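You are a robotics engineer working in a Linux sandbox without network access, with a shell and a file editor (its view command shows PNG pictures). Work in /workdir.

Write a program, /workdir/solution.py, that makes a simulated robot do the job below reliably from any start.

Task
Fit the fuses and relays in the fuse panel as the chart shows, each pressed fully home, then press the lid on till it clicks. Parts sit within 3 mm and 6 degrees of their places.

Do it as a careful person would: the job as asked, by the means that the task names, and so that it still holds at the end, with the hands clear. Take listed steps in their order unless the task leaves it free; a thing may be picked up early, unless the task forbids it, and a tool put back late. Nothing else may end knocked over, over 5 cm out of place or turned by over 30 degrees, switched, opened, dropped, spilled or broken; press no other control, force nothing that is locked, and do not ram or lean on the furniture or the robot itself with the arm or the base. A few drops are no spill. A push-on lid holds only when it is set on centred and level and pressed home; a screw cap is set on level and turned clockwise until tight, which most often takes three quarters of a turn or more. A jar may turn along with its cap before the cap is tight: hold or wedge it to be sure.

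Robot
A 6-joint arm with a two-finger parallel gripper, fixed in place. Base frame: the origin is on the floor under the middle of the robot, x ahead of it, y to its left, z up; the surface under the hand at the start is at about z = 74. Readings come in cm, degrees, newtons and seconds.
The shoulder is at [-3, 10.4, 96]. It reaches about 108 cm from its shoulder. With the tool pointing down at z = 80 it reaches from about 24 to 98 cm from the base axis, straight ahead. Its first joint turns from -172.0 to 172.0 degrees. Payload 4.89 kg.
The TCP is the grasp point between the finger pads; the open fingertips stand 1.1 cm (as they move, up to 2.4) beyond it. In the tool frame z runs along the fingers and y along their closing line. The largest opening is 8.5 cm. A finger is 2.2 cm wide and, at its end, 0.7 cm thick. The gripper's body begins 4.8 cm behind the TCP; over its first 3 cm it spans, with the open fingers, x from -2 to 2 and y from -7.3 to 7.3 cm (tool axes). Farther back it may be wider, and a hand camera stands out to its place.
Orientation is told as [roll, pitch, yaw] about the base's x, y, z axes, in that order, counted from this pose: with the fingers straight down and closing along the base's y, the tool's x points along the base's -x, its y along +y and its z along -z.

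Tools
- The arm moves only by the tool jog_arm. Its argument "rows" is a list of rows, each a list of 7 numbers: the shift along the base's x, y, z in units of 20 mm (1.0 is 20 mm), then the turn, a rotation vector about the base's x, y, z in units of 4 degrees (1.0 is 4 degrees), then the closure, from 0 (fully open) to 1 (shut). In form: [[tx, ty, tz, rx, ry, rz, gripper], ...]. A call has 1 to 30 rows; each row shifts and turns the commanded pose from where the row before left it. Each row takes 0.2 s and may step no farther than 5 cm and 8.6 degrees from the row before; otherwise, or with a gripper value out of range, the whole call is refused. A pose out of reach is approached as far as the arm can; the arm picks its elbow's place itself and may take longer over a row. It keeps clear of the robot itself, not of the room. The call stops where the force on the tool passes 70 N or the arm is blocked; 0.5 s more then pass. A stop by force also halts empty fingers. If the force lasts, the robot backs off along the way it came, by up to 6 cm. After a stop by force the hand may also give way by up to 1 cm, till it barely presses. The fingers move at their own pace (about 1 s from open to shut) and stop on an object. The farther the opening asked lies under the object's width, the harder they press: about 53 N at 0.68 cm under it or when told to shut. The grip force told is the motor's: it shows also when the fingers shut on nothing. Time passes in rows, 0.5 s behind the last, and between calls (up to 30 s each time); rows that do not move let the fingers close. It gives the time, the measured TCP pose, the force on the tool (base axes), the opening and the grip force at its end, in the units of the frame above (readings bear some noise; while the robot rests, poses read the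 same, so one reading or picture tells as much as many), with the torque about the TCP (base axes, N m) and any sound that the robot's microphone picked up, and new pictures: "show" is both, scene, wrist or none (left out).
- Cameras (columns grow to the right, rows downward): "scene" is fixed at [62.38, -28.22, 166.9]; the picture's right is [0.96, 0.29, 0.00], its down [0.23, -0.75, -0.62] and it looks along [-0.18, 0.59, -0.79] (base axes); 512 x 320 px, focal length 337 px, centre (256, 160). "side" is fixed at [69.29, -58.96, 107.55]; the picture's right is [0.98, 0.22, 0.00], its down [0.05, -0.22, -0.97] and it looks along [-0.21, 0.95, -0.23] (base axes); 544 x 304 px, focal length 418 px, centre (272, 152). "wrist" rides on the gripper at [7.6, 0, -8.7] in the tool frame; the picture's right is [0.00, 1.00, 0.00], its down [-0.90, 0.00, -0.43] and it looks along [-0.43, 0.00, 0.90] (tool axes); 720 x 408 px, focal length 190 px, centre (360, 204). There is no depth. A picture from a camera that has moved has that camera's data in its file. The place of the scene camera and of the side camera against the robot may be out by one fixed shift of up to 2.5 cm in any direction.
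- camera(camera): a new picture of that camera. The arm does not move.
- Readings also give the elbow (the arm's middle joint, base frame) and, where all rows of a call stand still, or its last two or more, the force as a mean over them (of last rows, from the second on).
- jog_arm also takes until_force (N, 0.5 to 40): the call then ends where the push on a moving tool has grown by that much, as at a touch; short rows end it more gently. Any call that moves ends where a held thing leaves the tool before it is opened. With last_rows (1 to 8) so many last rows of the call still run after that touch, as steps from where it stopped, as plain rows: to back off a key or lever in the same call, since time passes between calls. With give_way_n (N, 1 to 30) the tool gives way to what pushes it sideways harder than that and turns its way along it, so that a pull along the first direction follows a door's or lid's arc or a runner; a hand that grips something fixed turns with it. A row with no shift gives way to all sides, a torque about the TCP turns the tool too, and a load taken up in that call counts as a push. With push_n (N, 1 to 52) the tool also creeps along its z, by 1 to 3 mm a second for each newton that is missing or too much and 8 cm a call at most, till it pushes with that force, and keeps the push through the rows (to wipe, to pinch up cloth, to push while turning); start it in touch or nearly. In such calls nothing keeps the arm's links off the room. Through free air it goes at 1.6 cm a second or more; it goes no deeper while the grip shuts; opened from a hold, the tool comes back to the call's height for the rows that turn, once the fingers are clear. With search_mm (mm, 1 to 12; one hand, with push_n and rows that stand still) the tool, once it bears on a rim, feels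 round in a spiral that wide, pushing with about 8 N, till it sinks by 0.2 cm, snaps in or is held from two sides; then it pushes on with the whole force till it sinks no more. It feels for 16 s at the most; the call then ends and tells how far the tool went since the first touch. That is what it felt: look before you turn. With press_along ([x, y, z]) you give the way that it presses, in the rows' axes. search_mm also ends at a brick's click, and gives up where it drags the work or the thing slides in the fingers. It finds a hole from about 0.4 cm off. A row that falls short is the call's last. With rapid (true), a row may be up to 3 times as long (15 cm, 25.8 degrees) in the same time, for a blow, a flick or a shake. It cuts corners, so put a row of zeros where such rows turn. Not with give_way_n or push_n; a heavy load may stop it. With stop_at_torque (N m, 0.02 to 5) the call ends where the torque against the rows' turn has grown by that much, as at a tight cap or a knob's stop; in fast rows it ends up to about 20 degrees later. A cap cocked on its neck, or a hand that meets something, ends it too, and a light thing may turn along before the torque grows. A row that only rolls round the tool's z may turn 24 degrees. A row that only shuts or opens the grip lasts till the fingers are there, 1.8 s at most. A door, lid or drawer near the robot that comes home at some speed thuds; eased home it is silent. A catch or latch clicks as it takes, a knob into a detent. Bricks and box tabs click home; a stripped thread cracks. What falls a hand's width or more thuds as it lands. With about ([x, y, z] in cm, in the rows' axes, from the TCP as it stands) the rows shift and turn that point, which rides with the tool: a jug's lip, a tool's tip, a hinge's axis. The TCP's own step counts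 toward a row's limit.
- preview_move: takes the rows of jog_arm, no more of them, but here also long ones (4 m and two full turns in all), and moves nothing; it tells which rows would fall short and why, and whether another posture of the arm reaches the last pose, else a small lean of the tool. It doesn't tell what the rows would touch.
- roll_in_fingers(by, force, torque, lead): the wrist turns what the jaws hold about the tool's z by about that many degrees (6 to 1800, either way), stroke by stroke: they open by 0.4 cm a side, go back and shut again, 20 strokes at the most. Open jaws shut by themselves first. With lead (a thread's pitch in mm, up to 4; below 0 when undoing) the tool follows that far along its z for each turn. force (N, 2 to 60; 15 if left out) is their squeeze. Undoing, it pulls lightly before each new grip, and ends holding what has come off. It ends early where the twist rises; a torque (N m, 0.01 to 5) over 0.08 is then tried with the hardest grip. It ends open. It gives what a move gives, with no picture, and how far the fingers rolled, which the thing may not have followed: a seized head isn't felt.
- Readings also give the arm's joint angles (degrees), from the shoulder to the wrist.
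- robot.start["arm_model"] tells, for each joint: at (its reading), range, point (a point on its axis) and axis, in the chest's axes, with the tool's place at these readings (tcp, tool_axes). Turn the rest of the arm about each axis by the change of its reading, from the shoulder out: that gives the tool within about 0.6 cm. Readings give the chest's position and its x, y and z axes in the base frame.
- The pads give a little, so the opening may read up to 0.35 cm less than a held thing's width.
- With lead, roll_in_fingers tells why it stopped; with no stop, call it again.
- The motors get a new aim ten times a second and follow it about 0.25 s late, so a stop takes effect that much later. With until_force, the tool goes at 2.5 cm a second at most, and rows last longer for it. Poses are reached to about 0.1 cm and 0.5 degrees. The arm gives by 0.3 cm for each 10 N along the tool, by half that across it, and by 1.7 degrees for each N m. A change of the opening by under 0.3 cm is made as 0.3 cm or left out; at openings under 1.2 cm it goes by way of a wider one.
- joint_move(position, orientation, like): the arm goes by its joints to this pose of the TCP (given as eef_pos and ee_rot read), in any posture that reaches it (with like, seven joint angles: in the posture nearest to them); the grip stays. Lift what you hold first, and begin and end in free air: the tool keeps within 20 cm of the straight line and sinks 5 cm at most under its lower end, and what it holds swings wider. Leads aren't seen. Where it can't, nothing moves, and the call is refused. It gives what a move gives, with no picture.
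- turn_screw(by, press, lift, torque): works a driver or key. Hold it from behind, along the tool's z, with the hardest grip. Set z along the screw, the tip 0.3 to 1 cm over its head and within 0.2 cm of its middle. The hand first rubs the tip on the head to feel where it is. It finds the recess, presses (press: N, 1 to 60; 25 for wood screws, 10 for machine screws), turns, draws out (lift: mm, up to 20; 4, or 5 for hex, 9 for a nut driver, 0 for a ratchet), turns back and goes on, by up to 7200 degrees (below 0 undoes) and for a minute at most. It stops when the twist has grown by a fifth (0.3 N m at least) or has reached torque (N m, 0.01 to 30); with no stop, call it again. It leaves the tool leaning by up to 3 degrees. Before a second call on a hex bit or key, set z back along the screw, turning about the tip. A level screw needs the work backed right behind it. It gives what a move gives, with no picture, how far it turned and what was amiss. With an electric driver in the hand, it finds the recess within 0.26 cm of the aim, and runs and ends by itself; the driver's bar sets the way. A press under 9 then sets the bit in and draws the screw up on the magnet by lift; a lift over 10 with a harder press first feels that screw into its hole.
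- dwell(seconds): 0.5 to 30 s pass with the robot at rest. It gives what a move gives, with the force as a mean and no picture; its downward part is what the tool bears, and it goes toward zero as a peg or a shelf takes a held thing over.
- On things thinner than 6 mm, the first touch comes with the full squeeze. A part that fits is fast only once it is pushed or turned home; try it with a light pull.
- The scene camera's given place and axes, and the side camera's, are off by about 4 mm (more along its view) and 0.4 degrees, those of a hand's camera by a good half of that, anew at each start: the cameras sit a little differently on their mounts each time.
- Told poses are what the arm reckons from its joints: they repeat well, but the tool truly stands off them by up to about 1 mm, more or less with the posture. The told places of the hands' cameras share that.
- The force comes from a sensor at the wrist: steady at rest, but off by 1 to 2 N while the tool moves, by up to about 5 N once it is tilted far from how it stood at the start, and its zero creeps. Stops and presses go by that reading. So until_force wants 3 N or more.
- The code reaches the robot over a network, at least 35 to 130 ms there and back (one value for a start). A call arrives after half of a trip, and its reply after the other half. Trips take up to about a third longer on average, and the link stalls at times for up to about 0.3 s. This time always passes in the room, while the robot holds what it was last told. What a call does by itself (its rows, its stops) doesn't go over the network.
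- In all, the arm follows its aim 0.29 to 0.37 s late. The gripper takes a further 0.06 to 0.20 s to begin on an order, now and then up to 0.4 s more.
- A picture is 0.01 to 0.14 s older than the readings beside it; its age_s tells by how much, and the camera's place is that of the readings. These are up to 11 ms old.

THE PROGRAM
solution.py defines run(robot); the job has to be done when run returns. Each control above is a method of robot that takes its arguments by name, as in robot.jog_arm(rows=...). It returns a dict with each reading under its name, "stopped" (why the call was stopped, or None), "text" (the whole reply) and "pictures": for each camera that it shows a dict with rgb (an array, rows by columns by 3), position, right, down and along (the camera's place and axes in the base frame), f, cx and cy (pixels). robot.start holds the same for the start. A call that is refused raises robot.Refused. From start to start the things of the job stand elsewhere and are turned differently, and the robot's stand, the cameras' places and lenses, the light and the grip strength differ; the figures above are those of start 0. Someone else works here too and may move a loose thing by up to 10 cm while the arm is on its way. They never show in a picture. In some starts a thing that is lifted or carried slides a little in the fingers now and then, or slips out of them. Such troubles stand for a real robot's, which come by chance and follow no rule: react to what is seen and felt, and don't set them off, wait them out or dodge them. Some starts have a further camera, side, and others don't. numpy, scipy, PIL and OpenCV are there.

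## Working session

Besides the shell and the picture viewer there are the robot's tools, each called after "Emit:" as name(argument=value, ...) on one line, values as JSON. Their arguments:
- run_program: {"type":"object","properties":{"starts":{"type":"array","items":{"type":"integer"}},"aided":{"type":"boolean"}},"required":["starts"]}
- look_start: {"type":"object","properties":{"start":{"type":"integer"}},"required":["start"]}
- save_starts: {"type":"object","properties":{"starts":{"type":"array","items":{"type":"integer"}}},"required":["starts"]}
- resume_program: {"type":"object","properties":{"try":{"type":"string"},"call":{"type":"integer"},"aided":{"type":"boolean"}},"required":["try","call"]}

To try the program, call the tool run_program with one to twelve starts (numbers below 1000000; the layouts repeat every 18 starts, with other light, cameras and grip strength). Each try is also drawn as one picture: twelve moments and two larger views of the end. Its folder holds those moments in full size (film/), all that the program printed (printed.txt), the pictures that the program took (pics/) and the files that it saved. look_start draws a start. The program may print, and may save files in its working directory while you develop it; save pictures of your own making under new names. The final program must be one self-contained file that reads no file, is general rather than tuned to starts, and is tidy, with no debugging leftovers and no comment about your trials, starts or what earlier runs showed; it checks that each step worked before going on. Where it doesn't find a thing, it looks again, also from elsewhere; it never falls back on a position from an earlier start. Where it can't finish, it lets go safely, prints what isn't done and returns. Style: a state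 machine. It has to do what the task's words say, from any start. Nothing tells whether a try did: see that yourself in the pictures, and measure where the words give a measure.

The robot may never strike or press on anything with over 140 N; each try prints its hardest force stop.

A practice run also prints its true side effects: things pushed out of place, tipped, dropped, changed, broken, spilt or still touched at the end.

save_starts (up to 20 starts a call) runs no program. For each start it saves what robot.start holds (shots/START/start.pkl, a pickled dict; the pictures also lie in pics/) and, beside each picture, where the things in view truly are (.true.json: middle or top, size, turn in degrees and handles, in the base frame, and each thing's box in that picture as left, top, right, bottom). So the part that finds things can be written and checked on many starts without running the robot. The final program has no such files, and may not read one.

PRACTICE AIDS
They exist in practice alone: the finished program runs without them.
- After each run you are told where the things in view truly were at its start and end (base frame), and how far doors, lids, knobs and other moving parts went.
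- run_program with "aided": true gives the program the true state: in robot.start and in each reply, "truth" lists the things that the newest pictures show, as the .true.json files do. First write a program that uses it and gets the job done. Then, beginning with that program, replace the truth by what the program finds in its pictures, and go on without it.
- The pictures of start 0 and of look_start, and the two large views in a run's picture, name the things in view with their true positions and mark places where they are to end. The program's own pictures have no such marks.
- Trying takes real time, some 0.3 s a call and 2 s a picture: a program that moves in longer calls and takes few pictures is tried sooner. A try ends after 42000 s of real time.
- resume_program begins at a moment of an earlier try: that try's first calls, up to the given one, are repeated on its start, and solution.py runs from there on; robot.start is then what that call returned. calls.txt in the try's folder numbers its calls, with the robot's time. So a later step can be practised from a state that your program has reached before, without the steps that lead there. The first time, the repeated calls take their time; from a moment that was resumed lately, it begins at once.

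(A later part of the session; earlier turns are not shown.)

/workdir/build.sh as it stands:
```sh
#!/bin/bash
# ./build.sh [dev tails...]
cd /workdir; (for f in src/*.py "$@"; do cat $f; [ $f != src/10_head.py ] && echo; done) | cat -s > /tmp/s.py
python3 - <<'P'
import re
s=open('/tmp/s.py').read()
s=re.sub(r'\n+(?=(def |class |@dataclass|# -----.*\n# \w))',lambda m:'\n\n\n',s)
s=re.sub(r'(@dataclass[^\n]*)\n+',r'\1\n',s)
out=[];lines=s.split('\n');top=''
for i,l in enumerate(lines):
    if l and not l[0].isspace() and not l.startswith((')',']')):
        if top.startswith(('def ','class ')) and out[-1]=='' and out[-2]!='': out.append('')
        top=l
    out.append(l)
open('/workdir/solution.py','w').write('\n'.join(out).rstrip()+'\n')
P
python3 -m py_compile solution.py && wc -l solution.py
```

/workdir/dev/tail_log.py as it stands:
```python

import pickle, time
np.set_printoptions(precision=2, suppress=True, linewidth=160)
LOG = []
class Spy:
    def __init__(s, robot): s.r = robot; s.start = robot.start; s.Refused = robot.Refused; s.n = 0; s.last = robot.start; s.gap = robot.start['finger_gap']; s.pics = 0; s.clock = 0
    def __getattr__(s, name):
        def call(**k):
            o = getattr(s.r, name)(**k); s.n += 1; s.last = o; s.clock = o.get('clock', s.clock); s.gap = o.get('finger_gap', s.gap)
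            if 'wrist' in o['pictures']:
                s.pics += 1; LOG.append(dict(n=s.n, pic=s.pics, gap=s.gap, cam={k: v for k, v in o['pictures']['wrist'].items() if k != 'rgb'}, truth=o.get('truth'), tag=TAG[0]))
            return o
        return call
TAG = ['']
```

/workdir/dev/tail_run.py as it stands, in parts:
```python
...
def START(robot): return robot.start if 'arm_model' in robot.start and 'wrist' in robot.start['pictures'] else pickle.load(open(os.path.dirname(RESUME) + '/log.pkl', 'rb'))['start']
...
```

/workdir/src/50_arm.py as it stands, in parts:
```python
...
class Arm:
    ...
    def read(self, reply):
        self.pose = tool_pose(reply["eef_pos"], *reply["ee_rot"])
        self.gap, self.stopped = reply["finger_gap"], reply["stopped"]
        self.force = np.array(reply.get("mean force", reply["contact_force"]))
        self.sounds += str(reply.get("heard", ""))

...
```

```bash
    def __init__(self, robot):
        self.arm, self.scene = Arm(robot), Scene()
        self.counts = Counter()
        self.views = []
        self.part = self.grasp = self.taken_at = None
        self.part_views = []
        self.calibrated = self.lid_on = False
        self.trouble = None

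    # Steps that several states share

    def count(self, what, limit):
        """How often this has come up before; too often ends the job."""
        self.counts[what] += 1
        if self.counts[what] > limit:
            raise Stuck(what)
        return self.counts[what] - 1

    @property
    def front(self):
        """The hand's yaw at which the camera is toward the panel's front."""
        return bearing(self.scene.panel[:3, 1])

    @property
    def held_pose(self):
        return self.arm.pose @ inverse(self.grasp.tool)

    def travel(self, goal, opening=None):
        self.arm.travel(goal, self.scene.obstacles(self.grasp and self.part), self.scene.table, opening)

    def look_at(self, target, distance, yaw, pitch=0.0):
        """A picture of the target, taken with the open hand turned by yaw from the front."""
        return look_from(self.arm, self.scene, viewpoints(self.arm, self.scene, target, distance, self.front + yaw, pitch))

    def free_place(self, grasp, places):
        return free_place(self.arm, self.scene, self.part, grasp, places)

    def hold(self, grasp):
        self.grasp = grasp
        self.arm.load = self.part.shape.solid.at(inverse(grasp.tool)) if grasp else Boxes()

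    def gripping(self, grasp):
        return -0.45 < self.arm.gap - grasp.width < 0.35

    def close_on(self, grasp):
        """From above the part: go down, grip it and lift it. False if the fingers did not get it."""
        arm, part = self.arm, self.part
        goal, back = part.pose @ grasp.tool, -grasp.way_in(part.pose)
        part.moves += 1
        arm.move(shift(*1.6 * back) @ goal, 1.0)
        touched = arm.feel(goal, 0.15, 4)
        if (arm.pose - goal)[:3, 3] @ back < 0.35:
            if touched:
                arm.move(shift(*0.2 * back) @ arm.aim)
            arm.grip(grasp.width - SQUEEZE)
            if self.gripping(grasp):
                self.hold(grasp.squared(inverse(part.pose) @ arm.pose))
                self.taken_at = arm.pose
                arm.move(shift(*2 * back) @ arm.aim, 0.7)
                return True
            arm.grip(max(grasp.opening, arm.gap + RELEASE))
        arm.move(shift(*APPROACH * back) @ goal, 1.0)
        part.setbacks += 1
        return False

    def measure_hold(self, view):
        """Measure where the part sits in the fingers. False if the picture does not show that."""
        part, grasp = self.part, self.grasp
        if not self.gripping(grasp):
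            raise Blocked("the fingers lost their hold")
        guess = view.tool @ inverse(grasp.tool)
        if part.shape is LID:
            fit = fit_edges(LID, guess, [view], (0.3, 0.1, 0.3, 1, 3, 1), axes=view.tool[:3, :3], reaches=(10, 5, 3))
            T, sure = fit.pose, fit.support()
        else:
            T, sure = fit_held(part.shape, part.colour, guess, view)
        self.note("hold", (inverse(view.tool) @ (T - guess) @ np.r_[part.shape.middle, 1])[:3], rotation_between(guess, T) @ view.tool[:3, :3], sure, self.arm.gap)
        if sure > 0.4:
            self.hold(replace(grasp, tool=inverse(T) @ view.tool))
        return sure > 0.4

    def line_up(self, T, fixture, at, height):
        """Hold the part this high over a pose on a fixture; gives that pose as the picture shows it."""
        self.travel(shift(z=height) @ T @ self.grasp.tool)
        view = self.arm.picture()
        if not self.measure_hold(view):
            return None
        screens = self.scene.loose_things(self.part) + self.part.shape.solid.at(self.held_pose)
        fit = fit_edges(fixture, at, [view], (0.15, 0.15, 0.1, 0.1, 0.1, 0.3), screens, reaches=(3,))
        self.note("line up", (inverse(at) @ (fit.pose @ inverse(at) @ T - T))[:3, 3], fit.support())
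        return fit.pose @ inverse(at) @ T if fit.support() > 0.4 else T

    def height_over(self, T):
        return (self.held_pose - T)[2, 3]

    def let_go(self):
        arm = self.arm
        self.part.pose = self.held_pose
        arm.grip(min(self.grasp.width + RELEASE, FULL_GAP))
        self.hold(None)
        arm.rise(APPROACH)

    def press_on(self, top):
        """Press with the shut fingertips on a point; gives how much higher than that it stays."""
        arm, scene = self.arm, self.scene
        obstacles = scene.obstacles(self.part)
        for yaw, lean in itertools.product((0, 180, 90, -90), (0, -10, -20)):
            T = tool_pose(top + 1.1 * np.sin(np.radians(-lean)) * Z, 0, lean, self.front + yaw) @ shift(z=-tip_length(0))
            if arm.room(T, hand_boxes(0), obstacles) > 0.05:
                arm.travel(shift(z=2.5) @ T, scene.obstacles(), scene.table, 0.01)
                arm.sounds = ""
                if arm.feel(shift(z=-0.6) @ T, 0.15, 5):
                    arm.follow([], rest=6, push_n=52, press_along=[0, 0, -1])
                height = (arm.pose - T)[2, 3]
                self.note("pressed", height, arm.force, arm.sounds)
                arm.rise(APPROACH + 2, 0.7)
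                return height
        raise Blocked("no room to press")

    # Getting to know the scene

    def overview(self):
        """Find the panel, the chart and the lid from high above."""
        arm, scene = self.arm, self.scene
        stations = ((46, -14, (-10, 25, 60)), (58, -5, (45, 5, -35)), (36, 0, (-60, 15, 85)))
        radius, pitch, headings = stations[self.count("the panel and its chart were not found", len(stations))]
        foot = arm.kinematics.base * (1, 1, 0) + scene.table * Z
        views = []
        for heading in sorted(headings, key=lambda h: abs(h - bearing(arm.pose[:3, 3] - foot))):
            place = foot + apply(turn(Z, heading), (radius, 0, 34))
            arm.travel(tool_pose(place, 0, pitch, heading), Boxes(), scene.table + 19)
            views.append(arm.picture())
        panel = find_panel(views, foot + apply(turn(Z, np.mean(headings)), (62, 0, 0)))
        chart = find_chart(views, panel.pose)
        if min(panel.support(), chart.support()) < 0.5:
            return self.overview
        scene.panel, scene.chart, self.views = panel.pose, chart.pose, views
        self.place_lid(views, apply(scene.panel, (-20, 5, 0)), 40)
        return self.calibrate

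    def place_lid(self, views, middle, reach):
        """Find the lid on the table in these views. True if it is clearly there."""
        scene = self.scene
        fit = find_lid(views, middle * (1, 1, 0) + scene.table * Z, reach, scene.fixtures())
        self.note("lid", fit.support(), apply(inverse(scene.panel), fit.pose[:3, 3]))
        if fit.support() > 0.5:
            scene.lid = scene.lid or Part(LID, "black", fit.pose, fit.support())
            scene.lid.pose = fit.pose
        return fit.support() > 0.5

    def track_lid(self, view):
        """Keep up with the lid, where this view shows the place at which it was."""
        scene = self.scene
        if scene.lid and view.shows(apply(scene.lid.pose, LID.points), scene.fixtures()).mean() > 0.5:
            fit = fit_edges(LID, scene.lid.pose, [view], (0.3, 0.3, 0.1, 0.05, 0.05, 1), scene.fixtures(), reaches=(3,))
            if fit.support() < 0.4:
                self.note("lid moved?", fit.support())
                self.place_lid([view], scene.lid.middle, 12)

    def calibrate(self):
        """Look at the panel from all round, to place it and the hand camera exactly."""
        scene = self.scene
        looks = ((8, 90, -25), (4, 130, 0), (8, 0, 10), (0, 0, -25), (8, -90, -25), (-4, -90, 0), (-4, -150, 0))
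        views = [self.look_at(apply(scene.panel, (x, 0, 4)), 19, yaw, pitch) for x, yaw, pitch in looks]
        panel = calibrate(self.arm.lens, views, scene.panel, 1.0)
        if fit_edges(PANEL, panel, views, (0.01,) * 6, reaches=()).support() < 0.5:
            self.arm.lens.offset = np.eye(4)
            return self.overview
        scene.panel, scene.table, self.calibrated = panel, panel[2, 3], True
        self.views += views
        return self.read_chart

    def read_chart(self):
        scene = self.scene
        stations = ((0, 14, 30, 0), (0, 18, 34, 0), (-8, 16, 28, 20), (8, 16, 28, -20))
        x, y, distance, yaw = stations[self.count("the chart could not be read", len(stations))]
        view = self.look_at(apply(scene.chart, (x, y, 0)), distance, yaw, -35)
        fit = fit_edges(CHART, scene.chart, [view], (1, 1, 0.2, 0.3, 0.3, 3), reaches=(10, 5, 3))
        if fit.support() > 0.5:
            scene.chart = fit.pose
            scene.wanted = [old or new for old, new in zip(scene.wanted, read_chart(view, scene.chart))]
        return self.survey if all(scene.wanted) else self.read_chart

    def survey(self):
        """Look over the table for the parts that are still lacking, from new places each time."""
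        scene = self.scene
        again = self.count("not all parts were found", 6)
        back, front = (np.linspace(-36, 34, 4), np.linspace(34, -36, 4)) if not again else (np.linspace(-48, 42, 5), np.linspace(42, -48, 5))
        stations = [(x, 11 - 4 * (again % 3)) for x in back] + [(x, -17 - 3 * (again % 2)) for x in front]
        self.arm.opening = FULL_GAP
        views = self.views + [self.look_at(apply(scene.panel, (x, y, 0)), 28, (0, 30, -30)[again % 3], 5) for x, y in stations]
        self.views = []
        self.place_lid(views[-len(stations):], scene.lid.middle if scene.lid else scene.panel[:3, 3], 12 if scene.lid else 50)
        levels = (0, RACK_TOP, SOCKET_TOP, LID_TOP) if again else (0,)
        found = [Part(shape, colour, T, sure) for shape in COLOURS for colour in COLOURS[shape] if scene.lacking(colour)
                 for T, sure in find_parts(shape, colour, views, scene.panel[:3, 3], 70, levels, scene.things(),
                                           scene.lacking(colour) + again)]

        def doubt(part):
            mistakes = sum(other.colour == part.colour and np.linalg.norm(other.middle - part.middle) < 3
                           for other in scene.mistaken)
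            return 0.2 * mistakes + np.linalg.norm(part.middle - scene.panel[:3, 3]) / 200 - part.sure

        for part in sorted(found, key=doubt):
            if scene.lacking(part.colour) and part.sure > 0.3 and scene.is_new(part.middle):
                scene.parts.append(part)
        self.note("survey", [(p.name, round(p.sure, 2), apply(inverse(scene.panel), p.middle).round(1).tolist()) for p in scene.parts if p.socket is None])
        return self.choose

    # Fitting the fuses and relays

    def choose(self):
        """Pick the next part: those beside the panel first, while the panel is still low."""
        scene = self.scene
        if not scene.open_sockets():
            return self.check_panel
        loose = [part for part in scene.parts if part.socket is None]
        hopeful = [part for part in loose if part.setbacks < 10 and part.moves < 16]
        if len(loose) < len(scene.open_sockets()) and all(part.setbacks > 2 for part in hopeful):
            if not hopeful or self.counts["not all parts were found"] < 3:
                return self.survey
        if not hopeful:
            raise Stuck("some parts could not be fitted")
        self.part = min(hopeful, key=lambda part: (part.setbacks // 3, part is not self.part,
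                                                   PANEL.solid.at(scene.panel).distance(part.middle)[0]))
        return self.inspect

    def refit(self, views):
        """Fit the part anew in these views. True if it is clearly there, in the last of them too."""
        part, screens = self.part, self.scene.things(self.part)
        T, sure = fit_part(part.shape, part.colour, views, part.middle, self.scene.table, screens, part.pose)
        latest = fit_edges(part.shape, T, views[-1:], (0.1, 0.1, 0.1, 1, 1, 1), screens, reaches=())
        now = sureness(part.shape, part.colour, latest, views[-1:], screens)
        self.note("refit", len(views), sure, now, apply(inverse(self.scene.panel) @ T, part.shape.middle), T[:3, 2] @ self.scene.panel[:3, :3])
        if sure < SURE or now < 0.35:
            return False
        part.pose, part.sure, self.part_views = T, sure, views
        return True

    def inspect(self):
        """Look at the part closely."""
        self.arm.opening = FULL_GAP
        views = []
        for yaw in (-40, 40):
            views.append(self.look_at(self.part.middle, 18, yaw + 25 * (self.part.setbacks % 3), -12))
            self.track_lid(views[-1])
            if self.refit(views):
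                return self.take
        return self.search

    def search(self):
        """The part is not where it was: look for it round about."""
        scene, part = self.scene, self.part
        self.arm.opening = FULL_GAP
        part.setbacks += 1
        middle = part.middle * (1, 1, 0) + scene.table * Z
        views = [self.look_at(middle, 25, yaw + 20 * (part.setbacks % 3), -5) for yaw in (60, 0, -80)]
        self.track_lid(views[-1])
        for T, sure in find_parts(part.shape, part.colour, views, middle, 18, (0, RACK_TOP, SOCKET_TOP, LID_TOP),
                                  scene.things(part), 1):
            self.note("search", sure, apply(inverse(scene.panel) @ T, part.shape.middle))
            if sure > 0.45 and scene.is_new(apply(T, part.shape.middle), part) and part.setbacks < 6:
                part.pose, part.sure = T, sure
                return self.choose
        scene.parts.remove(part)
        scene.mistaken.append(part)
        return self.choose

    def plans(self):
        """What may be done with the part, as (next state, grasp), the most useful first."""
        arm, scene, part = self.arm, self.scene, self.part
        if part.pose[2, 2] > 0.7:
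            part.pose, clear = keyed(part.pose, self.part_views) if part.shape is RELAY else (part.pose, 1)
            self.note("key", clear)
            if clear > 0.3:
                for grasp in grasps(part, arm, scene, (1,) if part.shape is FUSE else (0, 1), suits_fitting(part.shape)):
                    if self.free_place(grasp, socket_places(scene, part)) is not None:
                        yield self.insert, grasp
        places = standing_places(arm, scene, part)
        for grasp in grasps(part, arm, scene, (0,) if part.shape is FUSE else (0, 1), suits_standing(part.shape)):
            if self.free_place(grasp, places) is not None:
                yield self.stand, grasp
        places = list(lying_places(arm, scene, part))
        for skews in ((0,), (-28, -15, 15, 28), (-40, 40)):
            for grasp in grasps(part, arm, scene, (0, 1, 2), lambda tool: 0, skews):
                if self.free_place(grasp.squared(grasp.tool), places) is not None:
                    yield self.lay, grasp

    def take(self):
        """Hover over the part, look once more, then grip it."""
        arm, part = self.arm, self.part
        for looks in range(4):
            purpose, grasp = next(self.plans(), (None, None))
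            if grasp is None:
                part.setbacks += 3
                return self.choose
            hover = shift(*-APPROACH * grasp.way_in(part.pose)) @ part.pose @ grasp.tool
            distance, angle = gap_between(arm.pose, hover)
            self.travel(hover, grasp.opening)
            if looks == 3 or (looks and distance < 1.5 and angle < 15):
                break
            if not self.refit(self.part_views[-2:] + [arm.picture()]):
                part.setbacks += 1
                return self.choose
        self.note("grasp", purpose.__name__, grasp.axis, grasp.opening, grasp.merit, angle_between((part.pose @ grasp.tool)[:3, 2], -Z))
        return purpose if self.close_on(grasp) else self.choose

    def set_down(self, places):
        """Put the part on the table at the first of these places that is free."""
        arm, scene = self.arm, self.scene
        T = self.free_place(self.grasp, places)
        if T is None:
            return self.put_back
        self.travel(shift(z=3) @ T @ self.grasp.tool)
        self.measure_hold(arm.picture())
        goal = T @ self.grasp.tool
        arm.move(shift(z=1.5) @ goal, 1.0)
        if arm.feel(shift(z=-0.2) @ goal, 0.13, 3):
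            if self.height_over(T) > 0.6:
                scene.bumps += Boxes.of(block(*T[:2, 3], 2, 2, scene.table, scene.table + 0.5))
                raise Blocked("the place is not free")
            arm.rise(0.1)
        self.let_go()
        return self.choose

    def lay(self):
        """Lay the part in the open, where it can be taken in a better way."""
        return self.set_down(lying_places(self.arm, self.scene, self.part))

    def stand(self):
        """Stand the part on its pins, so that it can be taken from above."""
        arm, scene, part = self.arm, self.scene, self.part
        places = standing_places(arm, scene, part)
        if part.shape is RELAY:
            return self.set_down(places)
        for width in (0.4, 0.7):
            T = self.free_place(self.grasp, places)
            if T is not None:
                T = self.line_up(T, FUSE_RACK, scene.panel @ RACKS_ON_PANEL[FUSE_RACK], 2.2)
            if T is None:
                break
            arm.move(shift(z=1.5) @ T @ self.grasp.tool, 0.5)
            if arm.feel(shift(z=-0.1) @ T @ self.grasp.tool, 0.12, 3) and self.height_over(T) > 0.3:
                self.note("rack touch", (inverse(scene.panel) @ (self.held_pose - T))[:3, 3])
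                arm.seek(9, width)
            self.note("rack", (inverse(scene.panel) @ (self.held_pose - T))[:3, 3], arm.force)
            if self.height_over(T) < 0.35 and self.gripping(self.grasp):
                self.let_go()
                return self.choose
            arm.rise(2)
        part.setbacks += 1
        return self.lay

    def insert(self):
        """Feel the part's pins into its socket and push it home."""
        arm, scene, part = self.arm, self.scene, self.part
        pins = part.shape.pin_length
        for width in (0.3, 0.5):
            T = self.free_place(self.grasp, socket_places(scene, part))
            if T is not None:
                T = self.line_up(T, PANEL, scene.panel, pins + 1.5)
            if T is None:
                break
            arm.move(shift(z=pins + 0.7) @ T @ self.grasp.tool, 0.5)
            arm.sounds = ""
            arm.feel(shift(z=pins - 0.3) @ T @ self.grasp.tool, 0.12, 4)
            self.note("touch", (inverse(scene.panel) @ (self.held_pose - T))[:3, 3])
            self.mark()
            arm.seek(25, width)
            self.note("sought", (inverse(scene.panel) @ (self.held_pose - T))[:3, 3], arm.force, arm.sounds)
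            if not self.gripping(self.grasp):
                raise Blocked("the fingers lost their hold")
            if arm.clicked or self.height_over(T) < pins - 0.3:
                if not arm.clicked:
                    arm.feel(shift(z=-2.0) @ arm.aim, 0.12, 38)
                self.note("pushed", (inverse(scene.panel) @ (self.held_pose - T))[:3, 3], arm.force, arm.sounds)
                self.let_go()
                part.socket = scene.socket_at(T)
                return self.confirm
            arm.rise(2)
        part.setbacks += 1
        return self.stand

    def seat_error(self, part, views):
        """How high a part stands over its seat in these views (None if it is not upright in its socket)."""
        scene, seat = self.scene, self.scene.seat(part.socket)
        panel = fit_edges(PANEL, scene.panel, views, (0.15, 0.15, 0.1, 0.1, 0.1, 0.3), scene.loose_things(), reaches=(3,))
        seat = panel.pose @ inverse(scene.panel) @ seat
        screens = scene.things(part)
        fits = [fit_edges(part.shape, shift(z=up) @ seat, views, (0.05, 0.05, 0.2, 1, 1, 1), screens, reaches=(3,))
                for up in (0, 0.45, 0.9)]
        sure, height = max((sureness(part.shape, part.colour, fit, views, screens), (fit.pose - seat)[2, 3]) for fit in fits)
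        self.note("seated", part.name, sure, height)
        return height if sure > 0.4 else None

    def confirm(self):
        """See that the part stands in its socket, and press on it unless it was heard to go home."""
        arm, scene, part = self.arm, self.scene, self.part
        seat, clicked = scene.seat(part.socket), arm.clicked
        part.pose = seat
        arm.opening = FULL_GAP
        height = self.seat_error(part, [self.look_at(part.middle, 15, 0, -15)])
        if height is None:
            height = self.seat_error(part, [self.look_at(part.middle, 15, yaw, -15) for yaw in (-50, 50)])
        if height is not None and clicked and height < 2 * ALMOST_HOME:
            return self.choose
        for _ in range(3):
            if height is not None:
                height = self.press_on(apply(seat, part.shape.size * Z))
                if arm.clicked or abs(height) < ALMOST_HOME:
                    return self.choose
        part.socket = None
        part.setbacks += 1
        return self.choose

    def check_panel(self):
        """See that every part is still down in its socket before the lid hides them."""
        scene = self.scene
        self.count("the parts do not stay in their sockets", 6)
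        self.arm.opening = FULL_GAP
        views = [self.look_at(apply(scene.panel, (x, 0, SOCKET_TOP)), 17, yaw, -12) for x, yaw in ((6, 25), (-6, -25))]
        for part in scene.parts:
            height = self.seat_error(part, views)
            if (height is None or height > 1.5 * ALMOST_HOME) and not self.counts[part]:
                self.counts[part] += 1
                self.part, self.arm.sounds = part, ""
                return self.confirm
        return self.find_lid

    # The lid

    def find_lid(self):
        """Look at the lid where it was last seen, then farther afield."""
        scene = self.scene
        again = self.count("the lid could not be found or fitted", 10)
        self.arm.opening = FULL_GAP
        places = [scene.lid.middle] if scene.lid else []
        for place in places + list(apply(scene.panel, level_points((-32, 0, 32), (12, -16), 0))):
            views = [self.look_at(place, 27, yaw + 15 * (again % 3), -10) for yaw in (-45, 30)]
            found = False
            if scene.lid:
                fit = fit_edges(LID, scene.lid.pose, views, (1, 1, 1, 5, 5, 5), scene.fixtures(), reaches=(10, 5, 3))
                self.note("lid refit", fit.support())
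                if fit.support() > 0.6:
                    scene.lid.pose, found = fit.pose, True
            if found or self.place_lid(views, place, 22):
                scene.lid.pose = lid_facing(scene.lid.pose, views)
                self.part, self.part_views = scene.lid, views
                return self.take_lid
        return self.find_lid

    def take_lid(self):
        """Hover over the lid, look once more, then grip its rib."""
        arm, scene, lid = self.arm, self.scene, self.part
        obstacles = scene.obstacles(lid)
        for way, grasp in itertools.product((0, 180), lid_grasps()):
            seat = scene.panel @ shift(z=LID_SEAT) @ turn(Z, way)
            if has_room(arm, lid.pose, grasp, obstacles) and self.free_place(grasp, [seat]) is not None:
                break
        else:
            raise Stuck("the lid is out of reach")
        self.travel(shift(z=APPROACH) @ lid.pose @ grasp.tool, grasp.opening)
        view = arm.picture()
        fit = fit_edges(LID, lid.pose, self.part_views + [view], (0.3, 0.3, 0.2, 0.5, 0.5, 1), scene.fixtures(), reaches=(5, 3))
        now = fit_edges(LID, fit.pose, [view], (0.1, 0.1, 0.1, 0.3, 0.3, 0.3), scene.fixtures(), reaches=(3,))
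        self.note("lid hover", fit.support(), now.support(), (fit.pose - lid.pose)[:3, 3], grasp.axis, way, angle_between((lid.pose @ grasp.tool)[:3, 2], -Z))
        if now.support() < 0.4:
            return self.find_lid
        lid.pose = fit.pose
        return self.set_lid if self.close_on(grasp) else self.find_lid

    def set_lid(self):
        """Set the lid on the panel, centred and level, and push it down."""
        arm, scene = self.arm, self.scene
        step = DECK - LID_SEAT
        for width in (0.4, 0.7):
            T = self.free_place(self.grasp, [scene.panel @ shift(z=LID_SEAT) @ turn(Z, way) for way in (0, 180)])
            if T is None:
                break
            self.travel(shift(z=6.5) @ T @ self.grasp.tool)
            if not self.measure_hold(arm.picture()):
                break
            arm.move(shift(z=6.5) @ T @ self.grasp.tool, 1.0)
            arm.sounds = ""
            self.mark()
            arm.feel(shift(z=step + 0.5) @ T @ self.grasp.tool, 0.4, 5)
            if self.height_over(T) < step + 0.9:
                arm.feel(T @ self.grasp.tool, 0.12, 5)
                self.note("touch", (inverse(scene.panel) @ (self.held_pose - T))[:3, 3], arm.sounds)
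                arm.seek(20, width)
            self.note("sought", (inverse(scene.panel) @ (self.held_pose - T))[:3, 3], arm.force, arm.sounds)
            if arm.clicked or self.height_over(T) < step - 0.25:
                if not arm.clicked:
                    arm.feel(shift(z=-2.2) @ arm.aim, 0.12, 40)
                self.note("pushed", (inverse(scene.panel) @ (self.held_pose - T))[:3, 3], arm.force, arm.sounds)
                self.let_go()
                return self.check_lid
            arm.rise(6)
        return self.put_back

    def check_lid(self):
        """See that the lid sits square on the panel, and press on it unless it was heard to click."""
        arm, scene, lid = self.arm, self.scene, self.part
        seat, clicked = scene.panel @ shift(z=LID_SEAT), arm.clicked
        arm.opening = FULL_GAP
        views = [self.look_at(lid.middle, 27, yaw, -20) for yaw in (-40, 40)]
        fit = fit_edges(LID, lid.pose, views, (0.3, 0.3, 0.4, 2, 2, 2), reaches=(5, 3))
        lid.pose = fit.pose
        distance, angle = min((gap_between(seat @ turn(Z, way), fit.pose) for way in (0, 180)), key=lambda gap: gap[1])
        self.note("lid check", fit.support(), (inverse(seat) @ fit.pose)[:3, 3], angle, clicked)
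        if fit.support() < 0.4 or distance > 1.0 or angle > 3:
            return self.find_lid
        for _ in range(3):
            if clicked:
                self.lid_on = True
                return self.finish
            height = self.press_on(apply(seat, RIB_TOP * Z))
            clicked = arm.clicked or abs(height) < ALMOST_HOME / 2
        return self.find_lid

    # When something goes wrong, and the end

    def recover(self):
        """After a move that was stopped or refused: see what the hand holds, get clear and go on."""
        arm, scene = self.arm, self.scene
        self.count("too many moves went wrong", 60)
        if self.part:
            self.part.setbacks += 1
        if self.grasp:
            arm.grip(arm.opening)
            if not self.gripping(self.grasp):
                return self.dropped
        arm.follow(line(arm.aim, shift(z=3) @ arm.aim, 1.0))
        if self.grasp:
            return self.put_back
        if not self.calibrated:
            return self.overview
        if not all(scene.wanted):
            return self.read_chart
        return self.find_lid if self.part and self.part is scene.lid else self.choose

    def dropped(self):
        """The part has left the fingers: it should be somewhere below them."""
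        part, T = self.part, self.held_pose
        part.pose = shift(z=self.scene.table - lowest(part.shape.solid.at(T))) @ T
        self.hold(None)
        self.arm.follow(line(self.arm.aim, shift(z=APPROACH) @ self.arm.aim, 1.0))
        return self.find_lid if part.shape is LID else self.search

    def put_back(self):
        """Put what the hand holds down where it was taken, or else straight below."""
        arm, goal = self.arm, self.taken_at
        self.part.setbacks += 1
        try:
            self.travel(shift(z=3) @ goal)
        except Blocked:
            goal = shift(z=self.scene.table - lowest(arm.load.at(arm.aim))) @ arm.aim
        arm.grip(arm.opening)
        if not self.gripping(self.grasp):
            return self.dropped
        if arm.feel(shift(z=-0.2) @ goal, 0.15, 4):
            arm.rise(0.1)
        self.let_go()
        return self.find_lid if self.part.shape is LID else self.choose

    def finish(self):
        """Let go of anything still held, lift the hand clear and tell how the job stands."""
        arm, scene = self.arm, self.scene
        with suppress(Blocked, arm.robot.Refused):
            if self.grasp:
                self.put_back()
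            arm.opening = FULL_GAP
            arm.rise(max(1, scene.table + 22 - arm.pose[2, 3]), 3.0)
        if self.lid_on:
            print("All fuses and relays are in their sockets and the lid is on.")
        else:
            empty = [f"{scene.wanted[k] or 'unread'} {NAMES[SOCKETS[k][0]]}" for k in scene.open_sockets()]
            print(f"Not finished: {self.trouble}. The lid is not on. Not fitted: {', '.join(empty) or 'nothing'}.")

    def step(self, state):
        """Run a state and give the next."""
        try:
            return state()
        except (Blocked, self.arm.robot.Refused) as trouble:
            self.note("blocked:", trouble)
            return self.recover
        except Stuck as trouble:
            self.trouble = trouble
            return self.finish

    def note(self, *things):
        pass

    def mark(self):
        pass


def run(robot):
    job = Job(robot)
    state = job.overview
    while state:
        state = job.step(state)
''')
sub('src/10_head.py','from dataclasses','from contextlib import suppress\nfrom dataclasses')

# dev tail
s=open('dev/tail_run.py').read()
s=s.replace("for l in arm.text.split","for l in arm.robot.last['text'].split").replace("'tries', p.tries","'set', p.setbacks, 'mv', p.moves").replace("def STEP(job, state): return state()","def STEP(job, state): return job.step(state)")
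s=s.replace("lid=job.scene.lid))","lid=job.scene.lid and job.scene.lid.pose))").replace('robot.last.get("clock")','robot.clock').replace("SNAP = ('choose', 'inspect')","SNAP = ('choose', 'find_lid')")
s=s.replace("""    keep = job.views
    if robot.n > 60: job.views = keep[-8:]
""","").replace("    job.views = keep\n","")
s=s.replace(", 'sure', p.sure, 'at', apply(inverse(job.scene.panel), p.middle), 'axis', p.pose[:3, 2]]","]")
open('dev/tail_run.py','w').write(s)
sub('dev/tail_log.py',"s.pics = 0\n","s.pics = 0; s.clock = 0\n")
sub('dev/tail_log.py',"s.last = o;","s.last = o; s.clock = o.get('clock', s.clock);")
open('dev/opt.py','w').write('''def STOP(job, robot): return robot.clock > 520\n''')
P
./build.sh dev/tail_log.py dev/tail_run.py dev/opt.py && python3 -m pyflakes solution.py 2>/dev/null | head
```

```text
2074 solution.py
```

```bash
cd /workdir && python3 - <<'P'
s=open('src/50_arm.py').read()
s=s.replace('''self.sounds += str(reply.get("heard", ""))''','''self.sounds += "".join(row for row in reply["text"].splitlines() if row.startswith("heard"))''')
open('src/50_arm.py','w').write(s)
P
./build.sh dev/tail_log.py dev/tail_run.py dev/opt.py; cat > dev/tr.sh <<'E'
#!/bin/bash
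# tr.sh RUN START [grep pattern]: shortened trace
cut -c1-${W:-200} /workdir/runs/$1_start$2/trace.txt | sed -e 's/; the commanded pose is now the measured one//; s/the tool went since the first touch/went/; s/stopped in row [0-9]*: //g; s/it sank and bears again, or is held from two sides/SANK/; s/  */ /g; s/\[ /[/g'
E
chmod +x dev/tr.sh
```

```text
2074 solution.py
```

Emit:
run_program(starts=[0,2,8], aided=true)

```text
start 0: the program ran to its end; ended at 533 s after 236 calls; force stops 0; side effects: fp fuse8 is still touched; picture: runs/012_start0/film.png
truly, at the start (base frame, cm): black relay middle [17.3, 53.8, 75.4], turned 133.0 degrees; brown relay middle [35.3, 46.4, 75.7], turned -135.0 degrees; purple relay middle [26.9, 41.4, 75.4], turned 84.0 degrees; white relay middle [20.1, 70.4, 75.4], turned 176.0 degrees; orange fuse middle [54.1, 53.8, 74.4], turned 18.0 degrees; green fuse middle [80.8, 25.1, 74.7], turned 104.0 degrees; blue fuse middle [41.7, 16.0, 74.4], turned 151.0 degrees; yellow fuse middle [51.4, 17.0, 74.4], turned -61.0 degrees; red fuse middle [88.2, 26.2, 74.4], turned 39.0 degrees; green fuse middle [43.4, 35.6, 74.4], turned 18.0 degrees; yellow fuse middle [77.8, 30.9, 74.4], turned -134.0 degrees; red fuse middle [63.8, 29.1, 74.8], turned 45.0 degrees; yellow fuse middle [71.2, 32.5, 74.5], turned -132.0 degrees; orange fuse middle [66.4, 13.2, 74.7], turned 9.0 degrees; green fuse middle [79.2, 12.6, 74.4], turned -103.0 degrees; blue fuse middle [80.2, 9.6, 74.4], turned 77.0 degrees
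truly, at the end (base frame, cm): black relay middle [17.3, 53.8, 75.4], turned 133.0 degrees; brown relay middle [53.6, 44.0, 79.2], turned -45.0 degrees; purple relay middle [26.9, 41.4, 75.4], turned 84.0 degrees; white relay middle [20.1, 70.4, 75.4], turned 176.0 degrees; orange fuse middle [54.1, 53.8, 74.4], turned 18.0 degrees; green fuse middle [80.8, 25.1, 74.7], turned 104.0 degrees; blue fuse middle [41.7, 16.0, 74.4], turned 151.0 degrees; yellow fuse middle [51.4, 17.0, 74.4], turned -61.0 degrees; red fuse middle [88.2, 26.2, 74.4], turned 39.0 degrees; green fuse middle [53.6, 32.5, 78.9], turned -45.0 degrees; yellow fuse middle [77.8, 30.9, 74.4], turned -134.0 degrees; red fuse middle [64.5, 27.4, 74.4], turned 32.0 degrees; yellow fuse middle [62.9, 3.5, 76.5], turned -86.0 degrees; orange fuse middle [66.4, 13.2, 74.7], turned 9.0 degrees; green fuse middle [79.2, 12.6, 74.4], turned -103.0 degrees; blue fuse middle [80.2, 9.6, 74.4], turned 77.0 degrees
calls 236 pics 61 wall 417 cpu 41

start 2: the program ran to its end; ended at 535 s after 223 calls; force stops 0; side effects: none; picture: runs/012_start2/film.png
truly, at the start (base frame, cm): black relay middle [60.1, 59.9, 75.4], turned 33.0 degrees; brown relay middle [27.4, 46.9, 75.4], turned -61.0 degrees; purple relay middle [46.0, 30.0, 75.4], turned 176.0 degrees; white relay middle [43.6, 51.9, 76.1], turned -9.0 degrees; orange fuse middle [77.0, 40.1, 74.4], turned 120.0 degrees; green fuse middle [71.9, 46.5, 74.4], turned 126.0 degrees; blue fuse middle [91.7, 28.7, 74.4], turned 75.0 degrees; yellow fuse middle [64.0, 16.0, 74.4], turned 106.0 degrees; red fuse middle [62.3, 53.1, 74.4], turned 53.0 degrees; green fuse middle [60.2, 10.9, 74.4], turned -145.0 degrees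; yellow fuse middle [45.3, 22.2, 74.4], turned 118.0 degrees; red fuse middle [55.7, 26.0, 74.4], turned 55.0 degrees; yellow fuse middle [75.5, 8.2, 74.4], turned 125.0 degrees; orange fuse middle [88.5, 16.5, 74.4], turned 158.0 degrees; green fuse middle [84.8, 32.7, 74.4], turned -136.0 degrees; blue fuse middle [73.6, 14.9, 74.7], turned -15.0 degrees
truly, at the end (base frame, cm): black relay middle [53.4, 51.4, 79.1], turned -45.0 degrees; brown relay middle [27.4, 46.9, 75.4], turned -61.0 degrees; purple relay middle [46.0, 30.0, 75.4], turned 176.0 degrees; white relay middle [43.6, 51.9, 76.1], turned -9.0 degrees; orange fuse middle [54.6, 38.6, 78.9], turned -45.0 degrees; green fuse middle [71.9, 46.5, 74.4], turned 126.0 degrees; blue fuse middle [91.7, 28.7, 74.4], turned 75.0 degrees; yellow fuse middle [64.0, 16.0, 74.4], turned 106.0 degrees; red fuse middle [62.0, 53.5, 74.4], turned 56.0 degrees; green fuse middle [60.2, 10.9, 74.4], turned -145.0 degrees; yellow fuse middle [45.3, 22.2, 74.4], turned 118.0 degrees; red fuse middle [49.5, 43.7, 78.9], turned -45.0 degrees; yellow fuse middle [75.5, 8.2, 74.4], turned 125.0 degrees; orange fuse middle [88.5, 16.5, 74.4], turned 158.0 degrees; green fuse middle [84.8, 32.7, 74.4], turned -136.0 degrees; blue fuse middle [73.6, 14.9, 74.7], turned -15.0 degrees
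calls 223 pics 59 wall 419 cpu 39

start 8: the program ran to its end; ended at 528 s after 213 calls; force stops 0; side effects: none; picture: runs/012_start8/film.png
truly, at the start (base frame, cm): black relay middle [81.5, 39.5, 75.4], turned -80.0 degrees; brown relay middle [59.9, 26.5, 75.4], turned -35.0 degrees; purple relay middle [54.0, 42.2, 75.4], turned 54.0 degrees; white relay middle [44.1, 39.7, 75.4], turned 51.0 degrees; orange fuse middle [88.7, 5.5, 74.4], turned 17.0 degrees; green fuse middle [108.1, 24.6, 74.4], turned -178.0 degrees; blue fuse middle [80.2, 12.2, 74.5], turned -109.0 degrees; yellow fuse middle [94.1, 29.0, 74.4], turned -80.0 degrees; red fuse middle [89.2, 36.8, 74.4], turned 148.0 degrees; green fuse middle [62.4, 20.7, 74.4], turned 40.0 degrees; yellow fuse middle [97.7, 23.3, 74.5], turned 81.0 degrees; red fuse middle [84.1, 26.1, 74.4], turned 130.0 degrees; yellow fuse middle [97.9, 9.6, 74.4], turned -96.0 degrees; orange fuse middle [75.6, 3.6, 74.4], turned 52.0 degrees; green fuse middle [71.0, 19.6, 74.4], turned 167.0 degrees; blue fuse middle [72.4, 5.3, 74.4], turned 178.0 degrees
truly, at the end (base frame, cm): black relay middle [67.5, 44.4, 79.1], turned -45.0 degrees; brown relay middle [59.9, 26.5, 75.4], turned -35.0 degrees; purple relay middle [75.2, 36.6, 79.3], turned -45.0 degrees; white relay middle [44.1, 39.7, 75.4], turned 51.0 degrees; orange fuse middle [88.7, 5.5, 74.4], turned 17.0 degrees; green fuse middle [108.1, 24.6, 74.4], turned -178.0 degrees; blue fuse middle [80.2, 12.2, 74.5], turned -109.0 degrees; yellow fuse middle [94.1, 29.0, 74.4], turned -80.0 degrees; red fuse middle [69.0, 14.5, 74.4], turned -42.0 degrees; green fuse middle [62.4, 20.7, 74.4], turned 40.0 degrees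; yellow fuse middle [97.7, 23.3, 74.5], turned 81.0 degrees; red fuse middle [84.1, 26.1, 74.4], turned 130.0 degrees; yellow fuse middle [97.9, 9.6, 74.4], turned -96.0 degrees; orange fuse middle [75.6, 3.6, 74.4], turned 52.0 degrees; green fuse middle [71.3, 29.0, 78.9], turned -45.0 degrees; blue fuse middle [72.4, 5.3, 74.4], turned 178.0 degrees
calls 213 pics 55 wall 424 cpu 42
```

```bash
cd /workdir && dev/tr.sh 012 0 | sed -n 4,170p
```

```text
20 pic 10 t 42.5 read_chart
22 pic 11 t 49.4 survey
 lid 0.83 [-38.58 14.31 0.01]
 survey [('red fuse', np.float64(0.97), [15.7, 0.2, 0.6]), ('orange fuse', np.float64(0.9), [-8.7, 10.5, 0.4]), ('green fuse', np.float64(0.88), [-3.4, -9.9, 0.4]), ('brown relay', np.float64(0.83)
38 pic 19 t 77.0 choose
38 pic 19 t 77.0 inspect red fuse set 0 mv 0
 refit 1 0.97 0.94 [15.65 0.23 0.54] [0.99 -0.01 -0.17]
40 pic 20 t 95.5 take red fuse set 0 mv 0
 refit 2 0.97 0.93 [15.63 0.2 0.61] [0.98 -0. -0.18]
 grasp lay 0 4.12 0.86 10.63
47 pic 21 t 110.9 lay red fuse set 0 mv 1
 hold [-0. -0.01 0.09] [0.03 0. -0.08] 0.87 2.89
 call 51 touch [-1. 0.6 0.5]
54 pic 22 t 125.6 choose
54 pic 22 t 125.6 inspect red fuse set 0 mv 1
 refit 1 0.95 0.95 [31.98 -19.04 0.46] [-0.11 -0.99 0. ]
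56 pic 23 t 131.9 take red fuse set 0 mv 1
 refit 2 0.85 0.73 [32.03 -18.99 0.33] [-0.11 -0.99 -0.01]
 grasp stand 0 4.12 -0.82 40.44
63 pic 24 t 146.3 stand red fuse set 0 mv 2
 hold [-0.06 -0.03 -0. ] [-0.02 0.02 -0.02] 0.62 2.89
 line up [-0.02 0.01 0.06] 0.79
 call 67 touch [-0.7 0.4 -1.4]
 rack touch [0.03 0. 0.91]
 call 68 went: [0.19, -0.28, -1.22] | SANK [-0.34 0.4 
 rack [0.43 -0.07 -0.31] [-0.34 0.4 4.83]
70 pic 25 t 164.2 choose
70 pic 25 t 164.2 inspect red fuse set 0 mv 2
 refit 1 0.72 0.72 [21.16 -5.07 2.77] [-0. 0. 1.]
72 pic 26 t 168.7 take red fuse set 0 mv 2
 key 1
 refit 2 0.69 0.63 [21.13 -5.1 2.84] [-0. 0. 1.]
 key 1
 grasp insert 1 2.09 1.73 0.0
79 pic 27 t 183.3 insert red fuse set 0 mv 3
 call 80 the held thing left the tool [-0.7 -0.2 -0.4]
 blocked: the held thing left the tool
80 pic 27 t 185.4 recover red fuse set 0 mv 3
81 pic 27 t 186.3 dropped red fuse set 1 mv 3
82 pic 27 t 188.1 search red fuse set 1 mv 3
 search 0.87 [15.78 0.39 0.45]
89 pic 30 t 205.1 choose
89 pic 30 t 205.1 inspect red fuse set 2 mv 3
 refit 1 0.98 0.95 [15.79 0.39 0.45] [-1. 0.1 0.02]
91 pic 31 t 209.8 take red fuse set 2 mv 3
 refit 2 0.97 0.92 [15.78 0.39 0.42] [-0.99 0.1 0. ]
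 grasp lay 0 4.12 0.82 1.83
98 pic 32 t 227.3 lay red fuse set 2 mv 4
 call 99 the held thing left the tool [-1.2 0.6 0.7]
 blocked: the held thing left the tool
99 pic 32 t 228.5 recover red fuse set 2 mv 4
100 pic 32 t 229.4 dropped red fuse set 3 mv 4
101 pic 32 t 231.2 search red fuse set 3 mv 4
 search 0.9 [16.13 -0.35 0.45]
108 pic 35 t 247.8 choose
108 pic 35 t 247.8 inspect green fuse set 0 mv 0
 refit 1 1.0 0.97 [-3.4 -9.92 0.36] [0.89 -0.46 0.01]
110 pic 36 t 251.5 take green fuse set 0 mv 0
 refit 2 0.99 0.94 [-3.4 -9.91 0.36] [0.89 -0.46 0. ]
 grasp lay 2 4.63 0.3 2.41
117 pic 37 t 264.4 lay green fuse set 0 mv 1
 hold [-0.06 -0. 0.06] [0.03 0.02 0. ] 1.05 3.4
 call 121 touch [-1.2 0.3 1. ]
124 pic 38 t 278.4 choose
124 pic 38 t 278.4 inspect green fuse set 0 mv 1
 refit 1 0.93 0.93 [-2.1 -15.01 0.45] [-0.08 -1. 0. ]
126 pic 39 t 282.3 take green fuse set 0 mv 1
 refit 2 0.84 0.66 [-2.06 -14.97 0.34] [-0.08 -1. 0. ]
 grasp stand 0 4.12 -0.64 39.9
133 pic 40 t 296.7 stand green fuse set 0 mv 2
 hold [-0.18 0.01 0.79] [0.23 16.33 -0.05] 0.57 2.89
 line up [-0.02 -0. 0.09] 0.72
 rack [-0.03 -0.03 0.03] [-0.6 0. -0.1]
139 pic 41 t 310.3 choose
139 pic 41 t 310.3 inspect green fuse set 0 mv 2
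 refit 1 0.73 0.76 [20.86 -6.01 1.61] [-0.02 -1. -0.01]
141 pic 42 t 314.0 take green fuse set 0 mv 2
 refit 2 0.92 0.93 [20.62 -6.15 2.16] [-0.12 -0.99 0. ]
 refit 3 0.82 0.59 [20.62 -6.15 2.17] [-0.11 -0.99 0. ]
 grasp stand 0 4.12 0.44 40.0
150 pic 44 t 335.8 stand green fuse set 0 mv 3
 hold [-0.05 -0.01 0.03] [0.01 0.02 -0.03] 0.54 2.89
 line up [-0.03 0. 0.09] 0.76
 call 154 touch [-0.7 1. -1.1]
 rack touch [0.01 0.04 0.83]
 call 155 went: [0.3, -0.22, -1.27] | SANK [-1.12 0.43 
 rack [0.4 0.06 -0.39] [-1.12 0.43 4.73]
157 pic 45 t 353.9 choose
157 pic 45 t 353.9 inspect green fuse set 0 mv 3
 refit 1 0.65 0.65 [21.12 -5.02 2.8 ] [-0. 0. 1.]
159 pic 46 t 358.0 take green fuse set 0 mv 3
 key 1
 refit 2 0.61 0.54 [21.13 -5.01 2.79] [-0. 0. 1.]
 key 1
 grasp insert 1 2.09 1.73 0.0
166 pic 47 t 374.0 insert green fuse set 0 mv 4
 hold [-0.37 -0.02 0.63] [-0.03 -0. 0.02] 0.48 0.89
 line up [-0.04 0.02 -0.01] 0.83
 touch [-0.03 -0.02 0.99]
 mark 170
 call 171 went: [0.18, -0.19, -1.25] | heard: snap | SANK; the commanded pose is now the measured on
 sought [0.34 0. -0.58] [-0.27 -1.09 8.08] heard: snap
 pushed [0.34 0. -0.58] [-0.27 -1.09 8.08] heard: snap
173 pic 48 t 390.1 confirm green fuse set 0 mv 4
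 seated green fuse 0.72 0.16
175 pic 49 t 395.8 choose
175 pic 49 t 395.8 inspect brown relay set 0 mv 0
 refit 1 0.86 0.82 [-16.74 -7.78 1.59] [0.99 -0.17 -0.01]
177 pic 50 t 399.6 take brown relay set 0 mv 0
 refit 2 0.78 0.74 [-16.78 -7.75 1.56] [0.99 -0.15 -0.04]
 grasp stand 0 4.0 0.93 43.26
184 pic 51 t 417.3 stand brown relay set 0 mv 1
 hold [0.11 -0. 0.17] [-0.35 2.95 -0.05] 0.77 2.81
 call 188 touch [-1.3 0.4 0.4]
191 pic 52 t 432.1 choose
191 pic 52 t 432.1 inspect brown relay set 0 mv 1
 refit 1 0.88 0.86 [-10.08 -15.04 2.4 ] [-0.01 -0. 1. ]
193 pic 53 t 438.0 take brown relay set 0 mv 1
 key 2.26
 refit 2 0.92 0.94 [-10.06 -15.02 2.38] [-0.02 -0. 1. ]
 key 2.15
 grasp insert 1 4.0 1.69 0.92
200 pic 54 t 453.0 insert brown relay set 0 mv 2
 hold [0.02 -0.02 0.03] [-0.02 -0.04 0.01] 0.8 2.81
 line up [0.04 0.01 -0.01] 0.79
 call 205 touch [-0.9 0.7 1.3]
 touch [-0.02 0.06 1.02]
 mark 205
 call 206 went: [-0.09, -0.24, -0.4] | SANK [-1.23 1.11
 sought [-0. -0.01 0.55] [-1.23 1.11 8.93] 
 call 207 heard: snap | touch [-2.2 0. 4.4]
 pushed [-0. 0.03 0.11] [-2.2 0. 4.4] heard: snap
209 pic 55 t 480.4 confirm brown relay set 0 mv 2
 seated brown relay 0.77 0.04
211 pic 56 t 485.6 choose
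211 pic 56 t 485.6 inspect yellow fuse set 0 mv 0
 refit 1 0.87 0.87 [17.22 7.72 0.45] [-1. -0.06 -0. ]
213 pic 57 t 489.1 take yellow fuse set 0 mv 0
 refit 2 0.88 0.9 [17.22 7.74 0.45] [-1. -0.05 -0. ]
 grasp lay 0 4.12 1.19 0.0
220 pic 58 t 503.9 lay yellow fuse set 0 mv 1
 hold [0.02 -0.02 0.05] [0. -0.05 -0.02] 0.94 2.89
 call 224 touch [-0.8 1. 1.3]
227 pic 59 t 517.9 choose
227 pic 59 t 517.9 inspect yellow fuse set 0 mv 1
 refit 1 0.98 0.95 [32. -19.02 0.59] [-0.66 -0.75 -0.01]
229 pic 60 t 519.5 take yellow fuse set 0 mv 1
 refit 2 0.89 0.78 [32.06 -18.94 0.38] [-0.66 -0.75 -0.02]
 grasp stand 0 4.12 -0.7 41.29
```

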